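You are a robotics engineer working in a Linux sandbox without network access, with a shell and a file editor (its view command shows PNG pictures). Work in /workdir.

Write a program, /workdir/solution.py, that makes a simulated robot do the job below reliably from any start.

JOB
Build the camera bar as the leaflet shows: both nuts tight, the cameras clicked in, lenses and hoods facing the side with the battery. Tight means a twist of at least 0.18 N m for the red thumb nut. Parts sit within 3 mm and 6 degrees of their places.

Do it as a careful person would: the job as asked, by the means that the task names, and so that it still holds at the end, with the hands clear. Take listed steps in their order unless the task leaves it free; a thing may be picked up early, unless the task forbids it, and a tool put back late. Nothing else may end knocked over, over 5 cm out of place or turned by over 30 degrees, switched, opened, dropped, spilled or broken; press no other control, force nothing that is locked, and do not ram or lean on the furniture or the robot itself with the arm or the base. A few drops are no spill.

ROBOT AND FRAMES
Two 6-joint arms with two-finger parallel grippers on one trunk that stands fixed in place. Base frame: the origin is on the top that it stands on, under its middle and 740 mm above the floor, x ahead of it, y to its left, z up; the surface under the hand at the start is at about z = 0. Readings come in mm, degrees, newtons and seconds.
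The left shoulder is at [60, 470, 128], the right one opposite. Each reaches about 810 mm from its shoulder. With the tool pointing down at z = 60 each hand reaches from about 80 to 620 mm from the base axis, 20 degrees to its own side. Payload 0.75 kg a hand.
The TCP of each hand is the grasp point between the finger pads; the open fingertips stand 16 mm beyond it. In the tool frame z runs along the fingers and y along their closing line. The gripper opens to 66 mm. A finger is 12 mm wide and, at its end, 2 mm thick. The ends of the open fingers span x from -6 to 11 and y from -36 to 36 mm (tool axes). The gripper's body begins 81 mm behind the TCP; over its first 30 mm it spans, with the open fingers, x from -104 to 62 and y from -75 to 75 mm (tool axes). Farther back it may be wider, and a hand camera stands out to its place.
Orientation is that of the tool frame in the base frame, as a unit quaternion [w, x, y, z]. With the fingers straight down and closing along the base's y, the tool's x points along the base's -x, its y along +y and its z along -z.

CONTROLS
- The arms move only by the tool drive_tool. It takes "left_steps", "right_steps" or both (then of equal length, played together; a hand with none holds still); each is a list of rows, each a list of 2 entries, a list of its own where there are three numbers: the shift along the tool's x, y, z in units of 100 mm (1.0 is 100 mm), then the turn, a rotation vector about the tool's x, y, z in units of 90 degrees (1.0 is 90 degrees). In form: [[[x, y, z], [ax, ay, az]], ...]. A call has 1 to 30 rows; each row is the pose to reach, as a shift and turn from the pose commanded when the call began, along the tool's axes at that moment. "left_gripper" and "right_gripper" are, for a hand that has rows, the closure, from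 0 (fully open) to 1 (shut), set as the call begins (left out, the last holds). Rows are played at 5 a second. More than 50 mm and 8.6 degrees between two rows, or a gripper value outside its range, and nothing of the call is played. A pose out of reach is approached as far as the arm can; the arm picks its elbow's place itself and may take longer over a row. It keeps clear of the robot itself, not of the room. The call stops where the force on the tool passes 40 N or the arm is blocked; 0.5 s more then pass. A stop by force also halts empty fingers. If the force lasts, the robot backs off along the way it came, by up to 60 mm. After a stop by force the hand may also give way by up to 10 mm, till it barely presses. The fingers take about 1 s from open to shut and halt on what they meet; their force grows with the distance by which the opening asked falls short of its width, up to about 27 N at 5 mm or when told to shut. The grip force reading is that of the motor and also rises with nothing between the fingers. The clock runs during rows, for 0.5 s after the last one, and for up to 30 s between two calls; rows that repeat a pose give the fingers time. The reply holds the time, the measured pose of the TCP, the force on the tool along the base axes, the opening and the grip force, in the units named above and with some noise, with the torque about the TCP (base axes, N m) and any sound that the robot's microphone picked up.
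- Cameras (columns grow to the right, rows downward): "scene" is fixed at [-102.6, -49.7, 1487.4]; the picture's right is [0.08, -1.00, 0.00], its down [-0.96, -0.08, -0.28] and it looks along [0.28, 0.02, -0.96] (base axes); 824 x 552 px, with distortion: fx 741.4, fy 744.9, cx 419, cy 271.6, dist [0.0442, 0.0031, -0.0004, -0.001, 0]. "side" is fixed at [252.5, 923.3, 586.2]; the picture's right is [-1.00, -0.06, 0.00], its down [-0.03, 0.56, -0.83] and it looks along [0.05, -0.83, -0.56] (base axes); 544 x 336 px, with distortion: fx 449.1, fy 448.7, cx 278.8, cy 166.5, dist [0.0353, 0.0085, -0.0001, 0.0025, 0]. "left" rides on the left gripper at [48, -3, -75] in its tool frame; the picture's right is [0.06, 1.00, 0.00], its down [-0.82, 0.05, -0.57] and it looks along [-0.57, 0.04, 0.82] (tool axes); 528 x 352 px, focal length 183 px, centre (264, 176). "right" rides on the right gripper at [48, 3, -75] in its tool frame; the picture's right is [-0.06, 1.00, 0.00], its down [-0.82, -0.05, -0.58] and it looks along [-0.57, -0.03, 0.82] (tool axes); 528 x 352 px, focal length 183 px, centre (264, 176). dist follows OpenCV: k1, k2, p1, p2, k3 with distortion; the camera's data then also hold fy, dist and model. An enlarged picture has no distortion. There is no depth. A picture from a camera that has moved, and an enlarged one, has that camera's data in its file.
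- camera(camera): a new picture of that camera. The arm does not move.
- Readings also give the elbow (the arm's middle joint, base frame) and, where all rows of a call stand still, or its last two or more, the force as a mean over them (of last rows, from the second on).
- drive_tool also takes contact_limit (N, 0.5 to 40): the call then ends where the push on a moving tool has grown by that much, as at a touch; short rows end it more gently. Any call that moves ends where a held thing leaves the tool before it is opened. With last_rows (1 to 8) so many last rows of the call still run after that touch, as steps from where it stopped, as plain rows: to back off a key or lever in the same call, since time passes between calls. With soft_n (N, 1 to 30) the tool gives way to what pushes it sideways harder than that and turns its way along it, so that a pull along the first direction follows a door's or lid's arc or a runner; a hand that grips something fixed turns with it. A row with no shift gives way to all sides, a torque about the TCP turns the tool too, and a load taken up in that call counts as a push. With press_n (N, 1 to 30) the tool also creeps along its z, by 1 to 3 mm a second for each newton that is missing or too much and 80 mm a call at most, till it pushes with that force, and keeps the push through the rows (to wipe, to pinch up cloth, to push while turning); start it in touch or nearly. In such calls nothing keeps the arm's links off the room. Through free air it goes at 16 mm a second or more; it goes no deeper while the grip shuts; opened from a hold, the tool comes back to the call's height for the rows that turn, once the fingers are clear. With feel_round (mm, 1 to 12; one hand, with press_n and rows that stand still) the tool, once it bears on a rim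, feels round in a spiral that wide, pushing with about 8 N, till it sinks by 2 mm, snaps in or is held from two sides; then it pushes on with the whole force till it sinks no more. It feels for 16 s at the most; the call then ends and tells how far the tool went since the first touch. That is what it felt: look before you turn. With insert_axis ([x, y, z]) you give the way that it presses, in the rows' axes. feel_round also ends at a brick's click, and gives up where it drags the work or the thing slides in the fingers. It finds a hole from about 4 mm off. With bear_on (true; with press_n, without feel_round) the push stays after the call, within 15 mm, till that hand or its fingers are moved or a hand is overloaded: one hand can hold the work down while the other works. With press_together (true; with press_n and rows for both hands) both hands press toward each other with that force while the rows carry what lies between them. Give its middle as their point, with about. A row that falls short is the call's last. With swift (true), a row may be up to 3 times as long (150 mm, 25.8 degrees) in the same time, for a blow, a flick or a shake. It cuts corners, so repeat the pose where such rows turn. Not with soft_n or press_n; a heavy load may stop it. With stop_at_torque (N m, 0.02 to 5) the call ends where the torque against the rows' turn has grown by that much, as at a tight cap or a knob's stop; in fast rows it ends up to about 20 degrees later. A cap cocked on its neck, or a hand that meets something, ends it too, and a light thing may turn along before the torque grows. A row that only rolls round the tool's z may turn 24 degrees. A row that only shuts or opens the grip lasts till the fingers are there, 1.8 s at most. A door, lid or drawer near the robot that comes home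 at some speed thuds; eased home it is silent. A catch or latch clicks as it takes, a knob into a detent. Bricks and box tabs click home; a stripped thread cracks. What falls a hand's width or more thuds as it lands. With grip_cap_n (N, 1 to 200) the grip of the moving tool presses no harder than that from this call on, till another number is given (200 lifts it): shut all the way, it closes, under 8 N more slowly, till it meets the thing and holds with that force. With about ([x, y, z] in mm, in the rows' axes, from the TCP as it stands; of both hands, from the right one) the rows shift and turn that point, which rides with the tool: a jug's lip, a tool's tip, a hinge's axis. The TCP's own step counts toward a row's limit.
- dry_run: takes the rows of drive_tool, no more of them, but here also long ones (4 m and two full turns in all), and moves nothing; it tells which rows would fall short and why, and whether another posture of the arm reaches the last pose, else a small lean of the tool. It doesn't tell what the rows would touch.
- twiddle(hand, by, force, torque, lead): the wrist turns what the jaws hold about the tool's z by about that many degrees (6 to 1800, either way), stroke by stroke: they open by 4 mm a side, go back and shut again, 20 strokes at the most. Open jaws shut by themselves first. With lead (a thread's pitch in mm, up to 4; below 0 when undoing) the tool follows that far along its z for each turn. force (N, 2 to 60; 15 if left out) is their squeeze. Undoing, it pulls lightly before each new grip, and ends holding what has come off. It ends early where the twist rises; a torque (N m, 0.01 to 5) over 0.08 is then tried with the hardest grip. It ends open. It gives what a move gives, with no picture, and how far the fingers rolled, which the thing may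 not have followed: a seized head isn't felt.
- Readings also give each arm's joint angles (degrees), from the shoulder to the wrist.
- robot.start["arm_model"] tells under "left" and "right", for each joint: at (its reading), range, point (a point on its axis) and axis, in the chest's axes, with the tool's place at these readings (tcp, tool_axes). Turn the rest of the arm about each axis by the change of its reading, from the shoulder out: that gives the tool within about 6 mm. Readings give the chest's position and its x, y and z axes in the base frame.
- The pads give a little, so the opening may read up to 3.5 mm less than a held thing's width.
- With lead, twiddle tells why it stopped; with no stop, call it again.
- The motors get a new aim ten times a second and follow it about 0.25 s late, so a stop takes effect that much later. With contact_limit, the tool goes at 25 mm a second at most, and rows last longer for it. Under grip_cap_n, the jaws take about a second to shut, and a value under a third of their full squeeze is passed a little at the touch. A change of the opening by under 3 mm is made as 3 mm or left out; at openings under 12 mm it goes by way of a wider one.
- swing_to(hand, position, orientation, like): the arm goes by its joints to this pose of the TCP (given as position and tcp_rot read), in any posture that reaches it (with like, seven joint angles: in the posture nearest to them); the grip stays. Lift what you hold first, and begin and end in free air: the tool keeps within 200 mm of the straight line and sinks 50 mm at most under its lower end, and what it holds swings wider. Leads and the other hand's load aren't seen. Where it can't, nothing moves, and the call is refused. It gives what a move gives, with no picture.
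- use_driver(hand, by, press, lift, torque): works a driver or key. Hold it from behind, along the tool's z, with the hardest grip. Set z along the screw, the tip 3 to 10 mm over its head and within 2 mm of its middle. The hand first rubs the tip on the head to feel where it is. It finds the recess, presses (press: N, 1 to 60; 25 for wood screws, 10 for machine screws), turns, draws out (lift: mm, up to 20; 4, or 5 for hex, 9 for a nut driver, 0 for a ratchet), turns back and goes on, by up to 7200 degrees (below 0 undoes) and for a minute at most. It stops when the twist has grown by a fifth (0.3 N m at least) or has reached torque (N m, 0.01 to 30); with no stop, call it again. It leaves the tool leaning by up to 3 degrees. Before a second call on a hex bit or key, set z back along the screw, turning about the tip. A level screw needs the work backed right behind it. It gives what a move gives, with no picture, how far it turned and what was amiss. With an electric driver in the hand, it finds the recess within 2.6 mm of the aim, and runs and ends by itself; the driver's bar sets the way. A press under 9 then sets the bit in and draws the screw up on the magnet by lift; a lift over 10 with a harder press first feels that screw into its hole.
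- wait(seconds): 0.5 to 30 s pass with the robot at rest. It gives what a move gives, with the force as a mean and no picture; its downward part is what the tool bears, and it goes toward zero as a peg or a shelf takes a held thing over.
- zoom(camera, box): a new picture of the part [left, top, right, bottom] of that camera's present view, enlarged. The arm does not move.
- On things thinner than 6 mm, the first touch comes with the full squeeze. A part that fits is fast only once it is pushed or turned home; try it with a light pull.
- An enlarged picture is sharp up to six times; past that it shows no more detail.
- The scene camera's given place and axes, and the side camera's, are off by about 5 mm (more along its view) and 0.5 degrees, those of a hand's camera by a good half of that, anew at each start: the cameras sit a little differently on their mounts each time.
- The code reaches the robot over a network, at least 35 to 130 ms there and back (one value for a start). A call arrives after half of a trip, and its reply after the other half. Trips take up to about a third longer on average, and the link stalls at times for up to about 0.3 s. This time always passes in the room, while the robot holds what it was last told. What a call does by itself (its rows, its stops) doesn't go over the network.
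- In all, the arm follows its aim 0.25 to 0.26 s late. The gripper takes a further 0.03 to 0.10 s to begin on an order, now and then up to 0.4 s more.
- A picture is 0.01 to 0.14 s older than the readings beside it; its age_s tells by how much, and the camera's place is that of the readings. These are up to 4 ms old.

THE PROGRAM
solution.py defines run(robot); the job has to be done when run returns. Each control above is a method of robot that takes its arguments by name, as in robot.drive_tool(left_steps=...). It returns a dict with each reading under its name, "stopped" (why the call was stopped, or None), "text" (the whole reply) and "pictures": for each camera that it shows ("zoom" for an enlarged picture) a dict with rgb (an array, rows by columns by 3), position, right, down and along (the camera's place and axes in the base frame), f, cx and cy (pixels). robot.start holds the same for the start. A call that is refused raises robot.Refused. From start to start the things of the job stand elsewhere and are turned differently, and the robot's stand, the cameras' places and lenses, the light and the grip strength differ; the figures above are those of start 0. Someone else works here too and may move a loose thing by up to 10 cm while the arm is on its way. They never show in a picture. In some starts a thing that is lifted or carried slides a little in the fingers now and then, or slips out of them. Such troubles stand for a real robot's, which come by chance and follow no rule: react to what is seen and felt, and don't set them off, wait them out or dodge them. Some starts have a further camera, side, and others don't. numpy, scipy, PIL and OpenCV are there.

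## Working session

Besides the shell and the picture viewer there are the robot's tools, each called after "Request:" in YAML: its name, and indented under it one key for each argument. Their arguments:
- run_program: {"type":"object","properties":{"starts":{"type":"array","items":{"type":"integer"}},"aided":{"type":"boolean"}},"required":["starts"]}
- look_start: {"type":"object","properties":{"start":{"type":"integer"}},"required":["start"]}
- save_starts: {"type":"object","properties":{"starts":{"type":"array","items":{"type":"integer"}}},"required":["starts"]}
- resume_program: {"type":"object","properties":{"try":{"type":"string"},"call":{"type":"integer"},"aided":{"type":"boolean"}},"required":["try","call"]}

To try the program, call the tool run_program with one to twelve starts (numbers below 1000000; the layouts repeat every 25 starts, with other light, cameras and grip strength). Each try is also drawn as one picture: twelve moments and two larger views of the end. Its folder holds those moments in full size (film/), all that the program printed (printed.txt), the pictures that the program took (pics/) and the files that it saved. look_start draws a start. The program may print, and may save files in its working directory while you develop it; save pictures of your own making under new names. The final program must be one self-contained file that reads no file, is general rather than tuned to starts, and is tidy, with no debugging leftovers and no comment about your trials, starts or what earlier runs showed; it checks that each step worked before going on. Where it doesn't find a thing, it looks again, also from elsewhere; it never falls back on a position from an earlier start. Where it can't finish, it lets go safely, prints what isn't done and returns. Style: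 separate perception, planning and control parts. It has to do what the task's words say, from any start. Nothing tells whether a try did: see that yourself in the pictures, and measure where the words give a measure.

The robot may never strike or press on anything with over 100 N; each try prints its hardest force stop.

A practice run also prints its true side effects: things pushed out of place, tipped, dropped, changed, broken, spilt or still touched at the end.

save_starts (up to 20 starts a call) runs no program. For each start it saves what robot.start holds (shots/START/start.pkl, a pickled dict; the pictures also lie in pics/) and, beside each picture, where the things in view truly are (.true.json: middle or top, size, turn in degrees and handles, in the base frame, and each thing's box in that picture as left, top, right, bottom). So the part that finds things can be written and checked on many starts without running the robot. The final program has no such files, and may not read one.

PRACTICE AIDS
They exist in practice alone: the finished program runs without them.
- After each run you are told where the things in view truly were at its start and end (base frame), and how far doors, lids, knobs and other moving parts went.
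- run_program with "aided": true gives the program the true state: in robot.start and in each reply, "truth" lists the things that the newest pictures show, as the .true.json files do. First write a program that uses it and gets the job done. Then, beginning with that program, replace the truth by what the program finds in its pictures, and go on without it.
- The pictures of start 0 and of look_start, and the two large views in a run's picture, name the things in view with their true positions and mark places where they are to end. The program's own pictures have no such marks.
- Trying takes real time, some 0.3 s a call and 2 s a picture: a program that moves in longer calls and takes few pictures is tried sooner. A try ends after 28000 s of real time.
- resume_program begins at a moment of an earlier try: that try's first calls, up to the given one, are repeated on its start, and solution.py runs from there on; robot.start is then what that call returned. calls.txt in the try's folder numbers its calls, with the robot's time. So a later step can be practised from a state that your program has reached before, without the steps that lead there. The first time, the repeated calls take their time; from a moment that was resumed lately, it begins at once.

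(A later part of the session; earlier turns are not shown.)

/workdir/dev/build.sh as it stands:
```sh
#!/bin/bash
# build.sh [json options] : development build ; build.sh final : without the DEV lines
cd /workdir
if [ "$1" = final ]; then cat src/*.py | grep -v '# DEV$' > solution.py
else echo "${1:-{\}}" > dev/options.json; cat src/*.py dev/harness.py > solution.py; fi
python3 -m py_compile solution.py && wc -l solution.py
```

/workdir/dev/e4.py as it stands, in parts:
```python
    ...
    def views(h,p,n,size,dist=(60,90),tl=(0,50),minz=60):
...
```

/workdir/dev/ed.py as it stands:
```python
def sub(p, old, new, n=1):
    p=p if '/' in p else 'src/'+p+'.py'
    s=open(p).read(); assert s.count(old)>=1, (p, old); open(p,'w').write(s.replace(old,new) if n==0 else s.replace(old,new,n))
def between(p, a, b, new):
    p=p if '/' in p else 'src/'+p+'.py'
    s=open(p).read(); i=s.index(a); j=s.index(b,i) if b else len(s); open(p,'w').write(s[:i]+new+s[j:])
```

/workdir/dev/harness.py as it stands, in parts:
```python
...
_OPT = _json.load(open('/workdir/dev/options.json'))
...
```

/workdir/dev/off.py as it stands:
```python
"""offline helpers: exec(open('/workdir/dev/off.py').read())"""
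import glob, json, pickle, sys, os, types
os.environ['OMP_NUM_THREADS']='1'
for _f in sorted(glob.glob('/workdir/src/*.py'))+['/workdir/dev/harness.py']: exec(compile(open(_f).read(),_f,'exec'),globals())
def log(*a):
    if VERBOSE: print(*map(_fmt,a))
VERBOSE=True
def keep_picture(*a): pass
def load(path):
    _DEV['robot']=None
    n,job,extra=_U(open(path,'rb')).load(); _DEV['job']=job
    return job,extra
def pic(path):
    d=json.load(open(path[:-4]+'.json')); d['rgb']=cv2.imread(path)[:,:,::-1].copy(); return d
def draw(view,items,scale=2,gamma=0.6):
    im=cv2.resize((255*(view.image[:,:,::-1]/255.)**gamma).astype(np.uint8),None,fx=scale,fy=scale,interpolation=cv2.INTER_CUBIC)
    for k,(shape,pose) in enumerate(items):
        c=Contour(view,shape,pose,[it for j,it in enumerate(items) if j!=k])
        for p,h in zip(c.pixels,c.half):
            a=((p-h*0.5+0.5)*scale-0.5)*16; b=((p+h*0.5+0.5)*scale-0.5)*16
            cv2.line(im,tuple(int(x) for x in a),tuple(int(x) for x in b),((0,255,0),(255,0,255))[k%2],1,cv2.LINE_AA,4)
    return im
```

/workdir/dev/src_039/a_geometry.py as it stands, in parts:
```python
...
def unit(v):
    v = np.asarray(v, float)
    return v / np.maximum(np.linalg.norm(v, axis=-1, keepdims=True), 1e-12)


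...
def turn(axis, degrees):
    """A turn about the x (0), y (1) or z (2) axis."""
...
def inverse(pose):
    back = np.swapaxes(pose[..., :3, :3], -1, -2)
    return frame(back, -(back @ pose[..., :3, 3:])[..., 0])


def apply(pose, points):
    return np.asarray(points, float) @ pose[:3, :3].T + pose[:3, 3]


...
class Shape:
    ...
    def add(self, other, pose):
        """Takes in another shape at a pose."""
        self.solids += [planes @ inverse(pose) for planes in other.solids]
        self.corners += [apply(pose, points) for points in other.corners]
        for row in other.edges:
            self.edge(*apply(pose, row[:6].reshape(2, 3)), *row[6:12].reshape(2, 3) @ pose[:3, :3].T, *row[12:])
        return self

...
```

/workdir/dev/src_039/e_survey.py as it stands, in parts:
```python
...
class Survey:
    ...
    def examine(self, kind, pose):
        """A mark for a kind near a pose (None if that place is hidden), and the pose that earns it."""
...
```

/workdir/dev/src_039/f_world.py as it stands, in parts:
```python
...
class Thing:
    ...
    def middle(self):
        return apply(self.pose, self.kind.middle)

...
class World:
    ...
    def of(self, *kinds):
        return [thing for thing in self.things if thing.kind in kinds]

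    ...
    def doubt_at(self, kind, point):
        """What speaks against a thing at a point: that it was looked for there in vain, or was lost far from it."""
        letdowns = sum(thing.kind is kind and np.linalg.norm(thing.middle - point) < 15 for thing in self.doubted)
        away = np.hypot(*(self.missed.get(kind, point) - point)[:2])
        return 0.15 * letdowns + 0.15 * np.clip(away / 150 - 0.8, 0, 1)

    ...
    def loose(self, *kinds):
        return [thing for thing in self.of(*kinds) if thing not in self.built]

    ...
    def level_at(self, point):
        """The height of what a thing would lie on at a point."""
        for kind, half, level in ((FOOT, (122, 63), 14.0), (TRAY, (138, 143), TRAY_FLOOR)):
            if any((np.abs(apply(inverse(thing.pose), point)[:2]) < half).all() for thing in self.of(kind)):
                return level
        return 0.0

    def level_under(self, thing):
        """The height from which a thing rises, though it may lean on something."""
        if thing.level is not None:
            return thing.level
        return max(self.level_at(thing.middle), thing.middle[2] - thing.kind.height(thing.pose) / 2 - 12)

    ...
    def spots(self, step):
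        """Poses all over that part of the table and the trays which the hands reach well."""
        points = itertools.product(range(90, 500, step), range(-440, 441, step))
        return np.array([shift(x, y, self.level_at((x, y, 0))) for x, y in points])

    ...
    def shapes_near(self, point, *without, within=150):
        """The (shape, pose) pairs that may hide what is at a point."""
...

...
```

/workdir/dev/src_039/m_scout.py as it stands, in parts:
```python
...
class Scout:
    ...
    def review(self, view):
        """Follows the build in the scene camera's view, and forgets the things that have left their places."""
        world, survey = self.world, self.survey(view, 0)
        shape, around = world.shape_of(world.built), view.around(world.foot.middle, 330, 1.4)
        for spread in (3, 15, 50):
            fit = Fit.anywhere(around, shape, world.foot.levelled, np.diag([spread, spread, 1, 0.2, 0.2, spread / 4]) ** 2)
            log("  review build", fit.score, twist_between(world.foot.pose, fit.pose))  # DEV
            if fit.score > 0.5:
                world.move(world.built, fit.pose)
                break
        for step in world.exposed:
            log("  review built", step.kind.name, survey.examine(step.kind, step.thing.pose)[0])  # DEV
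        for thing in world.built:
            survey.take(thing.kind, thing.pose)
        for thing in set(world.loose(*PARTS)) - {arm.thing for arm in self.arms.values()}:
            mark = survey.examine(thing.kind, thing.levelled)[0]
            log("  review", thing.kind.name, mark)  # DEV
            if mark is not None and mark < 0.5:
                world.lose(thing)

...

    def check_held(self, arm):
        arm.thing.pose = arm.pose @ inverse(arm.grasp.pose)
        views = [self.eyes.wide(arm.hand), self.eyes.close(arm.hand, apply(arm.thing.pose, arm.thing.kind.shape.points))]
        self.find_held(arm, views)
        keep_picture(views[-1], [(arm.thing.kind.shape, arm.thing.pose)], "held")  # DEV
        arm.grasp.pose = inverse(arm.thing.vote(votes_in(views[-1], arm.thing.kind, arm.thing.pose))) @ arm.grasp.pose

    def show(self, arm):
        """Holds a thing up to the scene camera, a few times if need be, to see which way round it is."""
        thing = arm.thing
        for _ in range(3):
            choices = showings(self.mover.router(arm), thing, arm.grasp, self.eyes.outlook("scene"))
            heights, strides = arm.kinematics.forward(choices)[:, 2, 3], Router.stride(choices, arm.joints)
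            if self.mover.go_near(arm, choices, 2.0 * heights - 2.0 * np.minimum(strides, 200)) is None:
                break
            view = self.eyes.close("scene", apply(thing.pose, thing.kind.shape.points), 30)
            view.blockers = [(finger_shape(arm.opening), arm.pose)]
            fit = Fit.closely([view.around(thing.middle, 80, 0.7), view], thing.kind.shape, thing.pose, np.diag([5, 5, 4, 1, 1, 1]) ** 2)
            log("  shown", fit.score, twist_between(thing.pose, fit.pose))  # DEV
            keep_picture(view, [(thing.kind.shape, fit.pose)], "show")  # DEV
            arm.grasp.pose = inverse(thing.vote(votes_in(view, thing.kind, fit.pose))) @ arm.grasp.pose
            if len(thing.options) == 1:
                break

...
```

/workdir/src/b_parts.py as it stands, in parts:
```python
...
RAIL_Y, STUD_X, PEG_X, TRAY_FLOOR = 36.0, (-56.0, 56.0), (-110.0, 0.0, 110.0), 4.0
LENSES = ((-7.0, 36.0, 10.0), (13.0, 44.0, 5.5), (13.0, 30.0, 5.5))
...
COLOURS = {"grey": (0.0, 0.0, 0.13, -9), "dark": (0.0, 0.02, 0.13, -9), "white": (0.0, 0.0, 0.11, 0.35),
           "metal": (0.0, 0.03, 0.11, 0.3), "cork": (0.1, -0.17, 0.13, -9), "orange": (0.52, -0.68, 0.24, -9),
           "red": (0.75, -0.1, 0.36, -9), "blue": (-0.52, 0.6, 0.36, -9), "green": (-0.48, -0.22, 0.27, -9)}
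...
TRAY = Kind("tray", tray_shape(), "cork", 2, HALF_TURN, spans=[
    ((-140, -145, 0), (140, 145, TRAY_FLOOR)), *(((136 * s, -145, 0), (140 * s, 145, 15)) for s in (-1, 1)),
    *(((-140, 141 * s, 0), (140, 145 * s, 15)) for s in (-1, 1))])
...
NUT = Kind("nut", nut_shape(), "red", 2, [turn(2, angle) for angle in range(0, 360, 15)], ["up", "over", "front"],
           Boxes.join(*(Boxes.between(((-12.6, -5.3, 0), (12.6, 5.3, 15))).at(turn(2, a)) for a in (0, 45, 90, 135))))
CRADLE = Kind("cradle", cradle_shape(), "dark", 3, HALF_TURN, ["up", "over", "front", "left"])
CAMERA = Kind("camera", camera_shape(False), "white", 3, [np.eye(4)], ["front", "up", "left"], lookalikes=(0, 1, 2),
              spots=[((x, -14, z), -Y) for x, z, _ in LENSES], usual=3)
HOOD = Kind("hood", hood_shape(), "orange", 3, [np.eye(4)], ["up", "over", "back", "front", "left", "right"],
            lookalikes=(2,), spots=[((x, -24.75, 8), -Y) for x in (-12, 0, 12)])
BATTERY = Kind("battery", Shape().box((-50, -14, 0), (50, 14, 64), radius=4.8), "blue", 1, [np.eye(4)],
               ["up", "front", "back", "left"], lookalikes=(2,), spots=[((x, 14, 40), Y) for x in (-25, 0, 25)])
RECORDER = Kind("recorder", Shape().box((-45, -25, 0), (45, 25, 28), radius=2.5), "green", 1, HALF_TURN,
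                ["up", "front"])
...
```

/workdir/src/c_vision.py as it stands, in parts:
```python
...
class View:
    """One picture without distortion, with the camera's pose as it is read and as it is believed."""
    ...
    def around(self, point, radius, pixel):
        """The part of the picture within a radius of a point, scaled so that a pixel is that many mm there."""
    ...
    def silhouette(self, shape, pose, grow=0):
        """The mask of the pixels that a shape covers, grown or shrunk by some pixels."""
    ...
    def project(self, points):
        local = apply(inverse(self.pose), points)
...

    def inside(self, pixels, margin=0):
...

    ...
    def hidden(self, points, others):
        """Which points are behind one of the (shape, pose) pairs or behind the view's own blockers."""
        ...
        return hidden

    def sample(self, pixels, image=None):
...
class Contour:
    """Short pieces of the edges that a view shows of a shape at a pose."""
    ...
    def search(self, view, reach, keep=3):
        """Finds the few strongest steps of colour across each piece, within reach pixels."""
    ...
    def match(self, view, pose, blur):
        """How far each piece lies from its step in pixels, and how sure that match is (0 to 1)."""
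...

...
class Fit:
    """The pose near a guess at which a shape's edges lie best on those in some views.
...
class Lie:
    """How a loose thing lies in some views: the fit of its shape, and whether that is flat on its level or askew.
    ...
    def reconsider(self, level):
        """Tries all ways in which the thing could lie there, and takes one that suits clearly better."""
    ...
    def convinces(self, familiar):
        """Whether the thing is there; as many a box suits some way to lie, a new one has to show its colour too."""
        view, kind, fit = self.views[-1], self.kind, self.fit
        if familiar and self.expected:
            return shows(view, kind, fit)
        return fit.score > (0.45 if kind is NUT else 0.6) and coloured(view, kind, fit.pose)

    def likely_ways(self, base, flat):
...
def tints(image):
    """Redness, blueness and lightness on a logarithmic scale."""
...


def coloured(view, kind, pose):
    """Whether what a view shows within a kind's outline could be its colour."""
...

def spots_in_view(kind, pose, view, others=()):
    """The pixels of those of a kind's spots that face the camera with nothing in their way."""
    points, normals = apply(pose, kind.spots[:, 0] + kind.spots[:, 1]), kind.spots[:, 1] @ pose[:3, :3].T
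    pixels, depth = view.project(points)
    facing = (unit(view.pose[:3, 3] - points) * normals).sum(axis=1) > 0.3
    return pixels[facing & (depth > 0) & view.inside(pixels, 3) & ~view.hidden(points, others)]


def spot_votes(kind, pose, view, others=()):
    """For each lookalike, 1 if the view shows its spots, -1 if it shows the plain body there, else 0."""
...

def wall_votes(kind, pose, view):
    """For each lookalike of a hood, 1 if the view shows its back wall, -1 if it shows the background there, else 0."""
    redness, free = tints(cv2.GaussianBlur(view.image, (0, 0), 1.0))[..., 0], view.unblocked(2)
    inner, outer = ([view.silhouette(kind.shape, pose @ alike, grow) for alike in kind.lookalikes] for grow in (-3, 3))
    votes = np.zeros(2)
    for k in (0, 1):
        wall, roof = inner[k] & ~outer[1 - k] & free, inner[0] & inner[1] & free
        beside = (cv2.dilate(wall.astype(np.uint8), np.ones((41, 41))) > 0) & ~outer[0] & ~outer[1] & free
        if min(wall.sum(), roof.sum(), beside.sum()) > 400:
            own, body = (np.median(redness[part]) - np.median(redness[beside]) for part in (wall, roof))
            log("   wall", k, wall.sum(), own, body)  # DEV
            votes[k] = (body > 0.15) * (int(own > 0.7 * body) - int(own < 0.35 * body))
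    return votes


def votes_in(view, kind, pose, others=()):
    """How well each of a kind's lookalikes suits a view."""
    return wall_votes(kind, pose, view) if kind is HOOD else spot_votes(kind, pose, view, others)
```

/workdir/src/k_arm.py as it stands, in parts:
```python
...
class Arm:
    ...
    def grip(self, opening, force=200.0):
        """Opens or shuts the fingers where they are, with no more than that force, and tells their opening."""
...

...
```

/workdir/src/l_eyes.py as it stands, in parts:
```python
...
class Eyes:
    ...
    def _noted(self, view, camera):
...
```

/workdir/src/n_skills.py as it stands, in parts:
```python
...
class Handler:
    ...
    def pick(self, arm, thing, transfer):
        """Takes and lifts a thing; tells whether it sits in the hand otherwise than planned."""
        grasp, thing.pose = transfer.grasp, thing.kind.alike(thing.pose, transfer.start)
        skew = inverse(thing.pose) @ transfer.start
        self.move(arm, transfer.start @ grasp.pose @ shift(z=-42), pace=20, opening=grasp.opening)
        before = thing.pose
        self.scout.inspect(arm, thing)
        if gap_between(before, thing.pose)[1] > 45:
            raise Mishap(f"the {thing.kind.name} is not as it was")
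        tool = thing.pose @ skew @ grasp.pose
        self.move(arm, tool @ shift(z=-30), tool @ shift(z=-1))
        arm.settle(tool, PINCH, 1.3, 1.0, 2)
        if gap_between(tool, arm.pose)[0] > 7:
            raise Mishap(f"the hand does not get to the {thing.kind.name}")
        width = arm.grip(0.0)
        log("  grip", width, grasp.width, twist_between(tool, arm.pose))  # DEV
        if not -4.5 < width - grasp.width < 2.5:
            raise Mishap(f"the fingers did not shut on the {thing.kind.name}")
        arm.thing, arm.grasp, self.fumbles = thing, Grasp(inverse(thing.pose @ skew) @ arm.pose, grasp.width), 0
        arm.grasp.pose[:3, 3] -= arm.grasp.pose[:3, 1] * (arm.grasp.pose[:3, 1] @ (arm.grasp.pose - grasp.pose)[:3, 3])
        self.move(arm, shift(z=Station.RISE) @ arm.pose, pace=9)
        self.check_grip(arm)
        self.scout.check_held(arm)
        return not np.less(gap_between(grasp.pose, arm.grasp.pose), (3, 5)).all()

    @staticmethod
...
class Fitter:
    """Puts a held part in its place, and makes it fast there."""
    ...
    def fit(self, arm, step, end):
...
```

```bash
cd /workdir; export OMP_NUM_THREADS=1; python3 - <<'E'
exec(open('dev/ed.py').read())
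between('c_vision','def spots_in_view(','def wall_votes(','''def tints_on_face(view, pose, points, normal, others):
    """The tints at those points of a face that a view shows from well in front, with nothing in their way."""
    points = apply(pose, points + normal)
    pixels, depth = view.project(points)
    facing = unit(view.pose[:3, 3] - points) @ (pose[:3, :3] @ normal) > 0.3
    return tints(view.sample(pixels))[facing & (depth > 0) & view.inside(pixels, 3) & ~view.hidden(points, others)]


def label_vote(view, pose, others):
    """1 if a view shows the label where a battery at a pose has it, -1 if it shows the blue body there, else 0."""
    label = tints_on_face(view, pose, BATTERY.spots[:, 0], Y, others)
    body = tints(view.image[view.silhouette(BATTERY.shape, pose, -1)])
    if len(label) < 2 or not len(body):
        return 0
    blue = np.r_[unit(COLOURS["blue"][:2]), 0.0]
    log("   label", np.percentile(body @ blue, 80) - label @ blue)  # DEV
    return 1 if np.median(label @ blue) < np.percentile(body @ blue, 80) - 0.2 else -1


def lens_vote(view, pose, others):
    """1 if a view shows a camera's lenses darker than nearly all round them, -1 if it shows none there, else 0."""
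    circle, contrasts = np.array([turn(1, angle)[:3, 0] for angle in range(0, 360, 30)]), []
    for x, z, radius in LENSES:
        inner, outer = (tints_on_face(view, pose, (x, -14, z) + size * circle, -Y, others)[:, 2]
                        for size in (0.4 * radius, radius + 2.5))
        if min(len(inner), len(outer)) > 6:
            contrasts.append(np.percentile(outer, 30) - np.median(inner))
    log("   lenses", np.array(contrasts)) if contrasts else None  # DEV
    return int(np.median(contrasts) > 0.33) - int(np.median(contrasts) < 0.17) if len(contrasts) > 1 else 0


''')
sub('c_vision','''def wall_votes(kind, pose, view):''','''def wall_votes(view, pose):''')
sub('c_vision','''[view.silhouette(kind.shape, pose @ alike, grow) for alike in kind.lookalikes]''','''[view.silhouette(HOOD.shape, pose @ alike, grow) for alike in HOOD.lookalikes]''')
sub('c_vision','''    return wall_votes(kind, pose, view) if kind is HOOD else spot_votes(kind, pose, view, others)
''','''    if kind is HOOD:
        return wall_votes(view, pose)
    vote = {CAMERA: lens_vote, BATTERY: label_vote}.get(kind)
    return np.array([vote(view, pose @ alike, others) if vote else 0 for alike in kind.lookalikes], float)
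''')
sub('c_vision','''        return fit.score > (0.45 if kind is NUT else 0.6) and coloured(view, kind, fit.pose)
''','''        return fit.score > (0.45 if kind is NUT else 0.6) and coloured(view, kind, fit.pose) and self.has_own_edges()

    def has_own_edges(self):
        """Whether the close view shows the thing's edges also where known things have none."""
        view = self.views[-1]
        contour = Contour(view, self.kind.shape, self.fit.pose, self.others).search(view, 2)
        weight = contour.weight.copy()
        for shape, pose in self.others:
            known = Contour(view, shape, pose, spacing=6.0).pixels
            weight[np.linalg.norm(contour.pixels[:, None] - known, axis=-1).min(axis=1, initial=np.inf) < 8] = 0.0
        log("   own edges", contour.match(view, self.fit.pose, 1.0)[1] @ weight / (weight.sum() + 2.0), weight.sum())  # DEV
        return contour.match(view, self.fit.pose, 1.0)[1] @ weight > (0.3 if self.kind is NUT else 0.45) * (weight.sum() + 2.0)
''')
sub('f_world','''        """What speaks against a thing at a point: that it was looked for there in vain, or was lost far from it."""''',
'''        """What speaks against a thing at a point: vain looks there, a loss far from it, or the foot without a loss."""''')
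sub('f_world','''        return 0.15 * letdowns + 0.15 * np.clip(away / 150 - 0.8, 0, 1)''','''        on_foot = kind not in self.missed and self.level_at(point) > TRAY_FLOOR
        return 0.15 * (letdowns + np.clip(away / 150 - 0.8, 0, 1) + on_foot)''')
sub('m_scout','''    def check_held(self, arm):
''','''    def check_held(self, arm):
        """Looks at the held thing; tells the turn by which it has been taken for one of its lookalikes."""
''')
sub('m_scout','''        arm.grasp.pose = inverse(arm.thing.vote(votes_in(views[-1], arm.thing.kind, arm.thing.pose))) @ arm.grasp.pose
''','''        return self.vote_held(arm, views[-1], arm.thing.pose)

    @staticmethod
    def vote_held(arm, view, pose):
        alike = arm.thing.vote(votes_in(view, arm.thing.kind, pose))
        arm.grasp.pose = inverse(alike) @ arm.grasp.pose
        return alike
''')
sub('m_scout','''            arm.grasp.pose = inverse(thing.vote(votes_in(view, thing.kind, fit.pose))) @ arm.grasp.pose
''','''            self.vote_held(arm, view, fit.pose)
''')
sub('n_skills','''        self.scout.check_held(arm)
        tool = pose @ arm.grasp.pose
''','''        pose = pose @ self.scout.check_held(arm)
        tool = pose @ arm.grasp.pose
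''')
E
grep -n "spots" src/*.py | cut -c1-140
cat > dev/t40.py <<'E'
exec(open('/workdir/dev/off.py').read())
# phantom and lens checks on saved pictures
job,_=load('/workdir/runs/039_start37/state/102.pkl'); w=job.world; E=job.scout.eyes; P='/workdir/runs/039_start37/pics/'
print(sorted(f for f in os.listdir(P) if f.endswith('png') and 112<int(f.split('_')[0])<150))
E
python3 dev/t40.py
```

```text
src/b_parts.py:130:    lookalikes are the turns that only its spots tell apart: (point, normal) pairs where it lacks its colour.
src/b_parts.py:133:    def __init__(self, name, shape, colour, count, symmetries, rests=("up",), spans=None, lookalikes=(), spots=(), usual=
src/b_parts.py:135:        self.spots, self.usual = np.array(spots, float).reshape(-1, 2, 3), usual
src/b_parts.py:183:              spots=[((x, -14, z), -Y) for x, z, _ in LENSES], usual=3)
src/b_parts.py:185:            lookalikes=(2,), spots=[((x, -24.75, 8), -Y) for x in (-12, 0, 12)])
src/b_parts.py:187:               ["up", "front", "back", "left"], lookalikes=(2,), spots=[((x, 14, 40), Y) for x in (-25, 0, 25)])
src/c_vision.py:388:    label = tints_on_face(view, pose, BATTERY.spots[:, 0], Y, others)
src/f_world.py:177:    def spots(self, step):
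src/g_planner.py:255:                covers_spots = np.abs(self.poses[:, :3, 1] @ self.kind.spots[0, 1]) > 0.7
src/g_planner.py:256:                first += 6.0 * np.tile(covers_spots, len(HANDS))
src/g_planner.py:295:        """Stations at free spots of the table and the trays, for the ways in which the part stands well."""
src/g_planner.py:298:        spots = world.spots(20)
src/g_planner.py:305:                    poses = spots @ turn(2, yaw) @ rest @ overturn
src/g_planner.py:307:                    stations += [Station(self, poses[k]) for k in self.spread_out(spots, room)]
src/g_planner.py:317:    def spread_out(spots, room):
src/g_planner.py:318:        """The roomiest spots near some points between and before the arms."""
src/g_planner.py:321:            merit = np.where(room > 14, room - 0.25 * np.linalg.norm(spots[:, :2, 3] - point, axis=1), -np.inf)
src/h_vantage.py:19:    """Joint angles with which a held thing turns the side with its spots to a fixed camera, high over the table."""
src/h_vantage.py:24:    middles, normals = poses[:, :3, 3], poses[:, :3, :3] @ thing.kind.spots[0, 1]
src/h_vantage.py:31:    bare = [not kinematics.body(q, hand).shape().hides(view.pose[:3, 3], apply(pose, thing.kind.spots.sum(axis=1))).any(
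src/h_vantage.py:54:def unloading(router, held, spots):
src/h_vantage.py:55:    """The tool's pose that brings the boxes held in it down over one of some spots, as flat and as free as can be."""
src/h_vantage.py:59:    tools = (spots[:, None] @ frame(spins[:, :3, :3], np.outer(2 - lowest, Z))).reshape(-1, 4, 4)
src/h_vantage.py:60:    costs = np.tile(own - lowest + tilts / 4, len(spots))
src/h_vantage.py:70:    """Where an opening is likely to be, round where it was seen, given the spots at which a part did not go in."""
src/h_vantage.py:73:        self.spots = np.array(list(itertools.product(np.linspace(-4, 4, 21), repeat=2)))
src/h_vantage.py:74:        self.odds = np.exp(-0.5 * (self.spots ** 2).sum(axis=1) / 1.3 ** 2)
src/h_vantage.py:77:        return np.exp(-(np.linalg.norm(self.spots - spot, axis=-1) / 1.3) ** 4)
src/h_vantage.py:80:        return self.spots[(self.nearness(self.spots[:, None]) @ self.odds).argmax()]
src/n_skills.py:167:        tool = unloading(self.mover.router(arm), thing.kind.boxes.at(inverse(arm.grasp.pose)), self.world.spots(40))
['115_right.png', '117_right.png', '120_right.png', '124_left.png', '126_left.png', '130_right.png', '131_zoom.png', '133_right.png', '134_zoom.png', '139_right.png', '140_zoom.png', '142_right.png', '143_zoom.png', '149_right.png']
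```

```bash
cd /workdir; export OMP_NUM_THREADS=1; cat > dev/t40.py <<'E'
exec(open('/workdir/dev/off.py').read())
job,_=load('/workdir/runs/039_start37/state/102.pkl'); w=job.world; E=job.scout.eyes; P='/workdir/runs/039_start37/pics/'
fs=sorted((f for f in os.listdir(P) if f.endswith('png') and 128<int(f.split('_')[0])<175),key=lambda f:int(f.split('_')[0]))
for a,b in zip(fs,fs[1:]):
    if 'right' in a and 'zoom' in b:
        wide,close=(E._noted(View(pic(P+f)),'right') for f in (a,b))
        for th in w.loose(CRADLE,CAMERA):
            px,d=close.project(th.middle)
            if close.inside(px,70) and 0<d<300:
                others=w.shapes_near(th.middle,th,*w.of(TRAY))
                lie=Lie([wide.around(th.middle,np.linalg.norm(th.kind.size)+30,0.6),close],th.kind,th.levelled,True,others)
                VERBOSE=False; lie.reconsider(w.level_under(th)); VERBOSE=True
                print(a,th.kind.name,th.middle.round(),round(lie.fit.score,2),lie.has_own_edges(), votes_in(close,th.kind,lie.fit.pose,others))
E
python3 dev/t40.py
```

```text
   own edges 0.85 62.39
   lenses [0 -0.01 -0.02]
   lenses [-0.01 -0.03 -0.01]
130_right.png camera [457. -25.  14.] 0.86 True [ 0. -1.  0. -1.]
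   own edges 0.85 63.07
   lenses [-0.02 -0.02 -0.02]
   lenses [-0.01 -0.12 -0.18]
133_right.png camera [457. -25.  14.] 0.86 True [ 0. -1.  0. -1.]
   own edges 0.65 63.70
   lenses [-0.05 -0.02 -0.02]
   lenses [-0.06 -0.1 0.01]
139_right.png camera [457. -25.  14.] 0.64 True [ 0. -1.  0. -1.]
   own edges 0.00 0.00
152_right.png cradle [ 307. -107.   31.] 0.75 False [0.]
   own edges 0.77 16.96
156_right.png camera [ 365. -197.   18.] 0.77 True [0. 0. 0. 0.]
   own edges 0.25 25.09
156_right.png cradle [ 307. -107.   31.] 0.54 False [0.]
```

```bash
cd /workdir; export OMP_NUM_THREADS=1; grep -c "has_own_edges\|lens_vote" src/c_vision.py; grep -n "take_back\|vote_held" src/*.py | cut -c1-110; (python3 dev/plansim.py 0 7 > /tmp/ps0.txt 2>&1 &  python3 dev/plansim.py 7 13 > /tmp/ps1.txt 2>&1; wait); cut -c1-200 /tmp/ps0.txt /tmp/ps1.txt | tail -40
```

```text
4
src/m_scout.py:187:        return self.vote_held(arm, views[-1], arm.thing.pose)
src/m_scout.py:190:    def vote_held(arm, view, pose):
src/m_scout.py:208:            self.vote_held(arm, view, fit.pose)
src/n_skills.py:258:            self.take_back(arm, step, thing, grasp)
src/n_skills.py:290:    def take_back(self, arm, step, thing, grasp):
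0 [366. -39.] 3 aside-cam aside-cam n33/0 n33/11 cra1 cam1 rec1 bat1 43s
1 [280.  21.] -88 aside-hoo n33/0 n33/5 cam2 cam2 hoo1 hoo1 41s
2 [356. -27.] -86 n33/1 n33/0 nut1 cra1 cam1 cam1 cam1 hoo1 rec1 bat1 43s
3 [316. -76.] -172 aside-cam rai1 n33/0 nut1 n33/0 nut1 cam1 cam1 47s
4 [291. -58.] -157 aside-cra aside-hoo rai1 n33/0 nut1 n33/0 nut1 cam1 45s
5 [321. -50.] -93 n33/1 n33/0 cam1 cam1 24s
6 [289.  34.] -19 aside-hoo aside-cam n33/0 n33/0 cra1 cra1 cra1 cam1 cam1 hoo1 rec1 66s
7 [335.  10.] -90 aside-cam aside-cam n33/0 n33/0 cam1 cam1 cam1 hoo1 hoo1 38s
8 [309.  -8.] 177 n33/0 n33/0 cam1 cam1 35s
9 [243.  49.] -173 aside-hoo n33/0 n33/0 cam1 cam2 43s
10 [313. -44.] -89 n33/0 n33/0 cam1 cam1 cam2 bat1 28s
11 [333. -44.] -94 aside-rec aside-cam n33/4 n33/0 nut1 hoo1 42s
12 [335.  10.] -90 aside-cam n33/0 n33/0 cam1 cam1 cam1 37s
```

```bash
cd /workdir; for k in cradle hood; do echo $k; grep -h "review built $k" runs/039*/log.txt | awk '{print $NF}' | sort | uniq -c | awk '{printf "%s×%s ", $2, $1}'; echo; done; sed -n 1,110p dev/harness.py | cut -c1-190
```

```text
cradle
0.83×2 0.84×1 0.86×1 0.87×1 0.89×1 0.94×1 0.95×1 
hood
0.29×1 0.30×2 0.34×1 0.44×2 0.77×1 0.91×1 0.99×8 1.00×2 1.02×3 1.03×3 1.04×3 1.05×10 1.06×12 1.07×26 1.08×2 1.09×2 1.10×11 1.11×1 


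# ---- development harness ----
import io as _io, os as _os, pickle as _pickle, time as _time, json as _json, traceback as _tb
np.set_printoptions(precision=2, suppress=True, linewidth=200)
_DEV = {"calls": 0, "job": None, "t0": _time.time(), "pics": 0}
_OPT = _json.load(open('/workdir/dev/options.json'))
def _fmt(a):
    if isinstance(a, (float, np.floating)): return '%.2f' % a
    if isinstance(a, tuple): return '(' + ' '.join(_fmt(x) for x in a) + ')'
    if isinstance(a, np.ndarray): return '[' + ' '.join('%g' % round(float(x), 2) for x in a.ravel()) + ']'
    return str(a)
class Halt(BaseException): pass
def log(*a):
    with open('log.txt', 'a') as f: print('%4d' % _DEV["calls"], *map(_fmt, a), file=f)
def note_call(control, arguments, reply):
    _DEV["calls"] += 1
    lines = [l for l in reply["text"].split('\n') if 'sound' in l.lower() or 'heard' in l.lower() or 'microphone' in l.lower()]
    if reply.get("stopped") or lines: log('    !', control, reply.get("stopped"), lines)
    with open('replies.txt', 'a') as f: print(_DEV["calls"], control, {k: v for k, v in arguments.items() if 'steps' not in k}, '\n   ', reply["text"].replace('\n', ' | '), file=f)
def note_lag(q, move, lag):
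    with open('lags.txt', 'a') as f: print(*np.r_[q, move, lag].round(3), file=f)
def extra_text(reply):
    return ' | '.join(l for l in reply["text"].split('\n') if not l.startswith(('left_', 'right_', 'chest', 'left joints', 'right joints')))
def describe(t):
    if t is None: return None
    return '%s cost %.1f %s tilt %s/%d end %s w %g' % (t.hand, t.cost, 'last' if t.last else 'relay', '-' if t.start is None else int(tilt_between((t.start @ t.grasp.pose)[:3, 2], -Z)), tilt
def pack(view):
    return dict(vars(view), image=view.image.round().clip(0, 255).astype(np.uint8), blockers=[(s.corners, p) for s, p in view.blockers])
def unpack(d):
    view = View.__new__(View); vars(view).update(d); view.image = d["image"].astype(np.float32); view.blockers = []
    for corners, p in d["blockers"]:
        s = Shape()
        for c in corners: s.solid(c)
        view.blockers.append((s, p))
    return view
def dump(tag, **items):
    _os.makedirs('dumps', exist_ok=True)
    things = [(t.kind.name, t.pose, t in _DEV["job"].world.built) for t in _DEV["job"].world.things]
    items = {k: [pack(v) for v in x] if k == "views" else x for k, x in items.items()}
    _pickle.dump(dict(items, things=things), open('dumps/%04d_%s.pkl' % (_DEV["calls"], tag), 'wb'))
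def keep_picture(view, items, tag):
    if not _OPT.get("pictures", True): return
    if tag in _OPT.get("views", ()):
        _os.makedirs('views', exist_ok=True); d = dict(vars(view), image=view.image.round().astype(np.uint8), blockers=[(s.corners, p) for s, p in view.blockers])
        _pickle.dump((d, [(next((k.name for k in PARTS + [FOOT] if k.shape is s), None), p) for s, p in items]), open('views/%04d_%s.pkl' % (_DEV["calls"], tag), 'wb'))
    im = (255 * (np.clip(view.image[:, :, ::-1], 0, 255) / 255.) ** 0.7).astype(np.uint8).copy()
    for k, (shape, pose) in enumerate(items):
        c = Contour(view, shape, pose, [it for j, it in enumerate(items) if j != k])
        for p, h in zip(c.pixels, c.half):
            cv2.line(im, tuple(int(x) for x in (p - 0.4 * h) * 16), tuple(int(x) for x in (p + 0.4 * h) * 16), ((0, 255, 0), (255, 0, 255))[k % 2], 1, cv2.LINE_AA, 4)
    _os.makedirs('dbg', exist_ok=True); cv2.imwrite('dbg/%04d_%s.jpg' % (_DEV["calls"], tag), im)
class _P(_pickle.Pickler):
    def persistent_id(self, o):
        if o is _DEV.get("robot"): return "robot"
        return self.names.get(id(o))
class _U(_pickle.Unpickler):
    def persistent_load(self, n): return _DEV["robot"] if n == "robot" else globals()[n]
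def checkpoint(tag, extra=None):
    job = _DEV["job"]; log('== checkpoint', tag, 'sim %.0f s, real %.0f s, cpu %.0f s' % (job.link.reading["time"], _time.time() - _DEV["t0"], _time.process_time()))
    job.scout.calibration.sightings = []
    _os.makedirs('state', exist_ok=True)
    with open('state/%d.pkl' % _DEV["calls"], 'wb') as f:
        p = _P(f); p.names = {id(v): k for k, v in globals().items() if isinstance(v, (type, Kind)) and (isinstance(v, Kind) or v.__module__ == __name__)}
        keep = vars(job).pop("look_round", None); p.dump((_DEV["calls"], job, extra))
        if keep: job.look_round = keep
    if tag == _OPT.get("stop"): raise Halt()
def dev_begin(job):
    _DEV["robot"] = job.link.robot
    if job.link.reading.get("time", 1) > 0.5 or "left_position" not in job.link.reading: raise SystemExit
    _DEV["job"] = job
    return job
_run = run
def run(robot):
    _DEV["robot"] = robot
    if robot.start.get("time", 1) < 0.5:
        if _OPT.get("fresh"):
            job = dev_begin(Job(robot)); job.persist(job.look_round); checkpoint("surveyed")
            exec(open(_OPT["fresh"]).read(), globals()); script(job, None); return
        with contextlib.suppress(Halt): _run(robot)
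        return
    _DEV["calls"], job, extra = _U(open(_OPT["resume"], 'rb')).load(); _DEV["job"] = job
    for old, new in zip(job.world.steps, leaflet_steps()):
        for k, v in vars(new).items():
            if k not in ("thing", "carriers", "fast") and (k not in vars(old) or k in ("place", "depth", "entry", "snug", "lean", "proud", "gate")): setattr(old, k, v)
    for s in job.world.steps:
        if "fast" not in vars(s): s.fast = s.thing is not None
    for o, k, v in ((job.world, "doubted", []), (job.world, "shunned", []), (job.link, "clicks", 0), (job.handler, "intent", None), (job.handler, "fumbles", 0), (job.world, "far", 720.0), (j
    job.look_round = lambda: None
    if not isinstance(vars(job.world).get("missed"), dict): job.world.missed = {}
    for t in job.world.things: vars(t).setdefault('vetted', True); vars(t).setdefault('familiar', True)
    for t in job.world.things: t.pose = frame(Rotation.from_matrix(t.pose[:3, :3]).as_matrix(), t.pose[:3, 3])
    for arm in job.arms.values(): arm.synced = False
    try:
        if _OPT.get("script"): exec(open(_OPT["script"]).read(), globals()); script(job, extra)
        else: job.build()
    except Halt: pass
    except (Failure, Mishap) as trouble: job.give_up(trouble)
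```

```bash
cd /workdir; grep "review built hood 0.[0-4]" runs/039*/log.txt | cut -c1-100; grep "review hood 0.[0-5]\|review cradle 0.[0-5]\|review camera 0.[0-5]\|review battery 0.[0-5]\|review recorder 0.[0-5]\|review nut 0.[0-5]\|review upright 0.[0-5]\|review rail 0.[0-5]" runs/039*/log.txt | cut -c1-100 | head -30
```

```text
runs/039_start25/log.txt:1025   review built hood 0.44
runs/039_start25/log.txt:1025   review built hood 0.30
runs/039_start25/log.txt:1025   review built hood 0.29
runs/039_start25/log.txt:1117   review built hood 0.44
runs/039_start25/log.txt:1117   review built hood 0.30
runs/039_start25/log.txt:1117   review built hood 0.34
runs/039_start11/log.txt: 112   review recorder 0.15
runs/039_start37/log.txt: 140   review cradle 0.12
runs/039_start37/log.txt:1096   review hood 0.16
runs/039_start8/log.txt: 888   review hood 0.00
runs/039_start9/log.txt: 166   review cradle 0.10
```

```bash
cd /workdir; python3 - <<'E'
exec(open('dev/ed.py').read())
sub('m_scout','''survey.examine(step.kind, step.thing.pose)[0])  # DEV''','''survey.examine(step.kind, step.thing.pose)[0], Fit([view.around(step.thing.middle, 70, 0.6)], step.kind.shape, step.thing.pose, self.STANDING, world.shapes_near(step.thing.middle, step.thing)).score)  # DEV''')
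open('dev/harness.py','a').write('''
if _OPT.get("skip_nudge"):
    _lay_flat, _skipped = Fitter.lay_flat, set()
    def _lay(self, arm, kind, held):
        if kind in (RECORDER, BATTERY) and kind not in _skipped:
            _skipped.add(kind); log("SABOTAGE", kind.name)
            if kind is BATTERY: arm.grip(58.0)
        else: _lay_flat(self, arm, kind, held)
    Fitter.lay_flat = _lay
''')
E
dev/build.sh '{"pictures":true,"skip_nudge":true}'; rm -rf dev/src_041; cp -r src dev/src_041; du -sh runs; df -h /workdir | tail -1
```

```text
3114 solution.py
13G	runs
/dev/vda        252G   15G   67G  19% /
```

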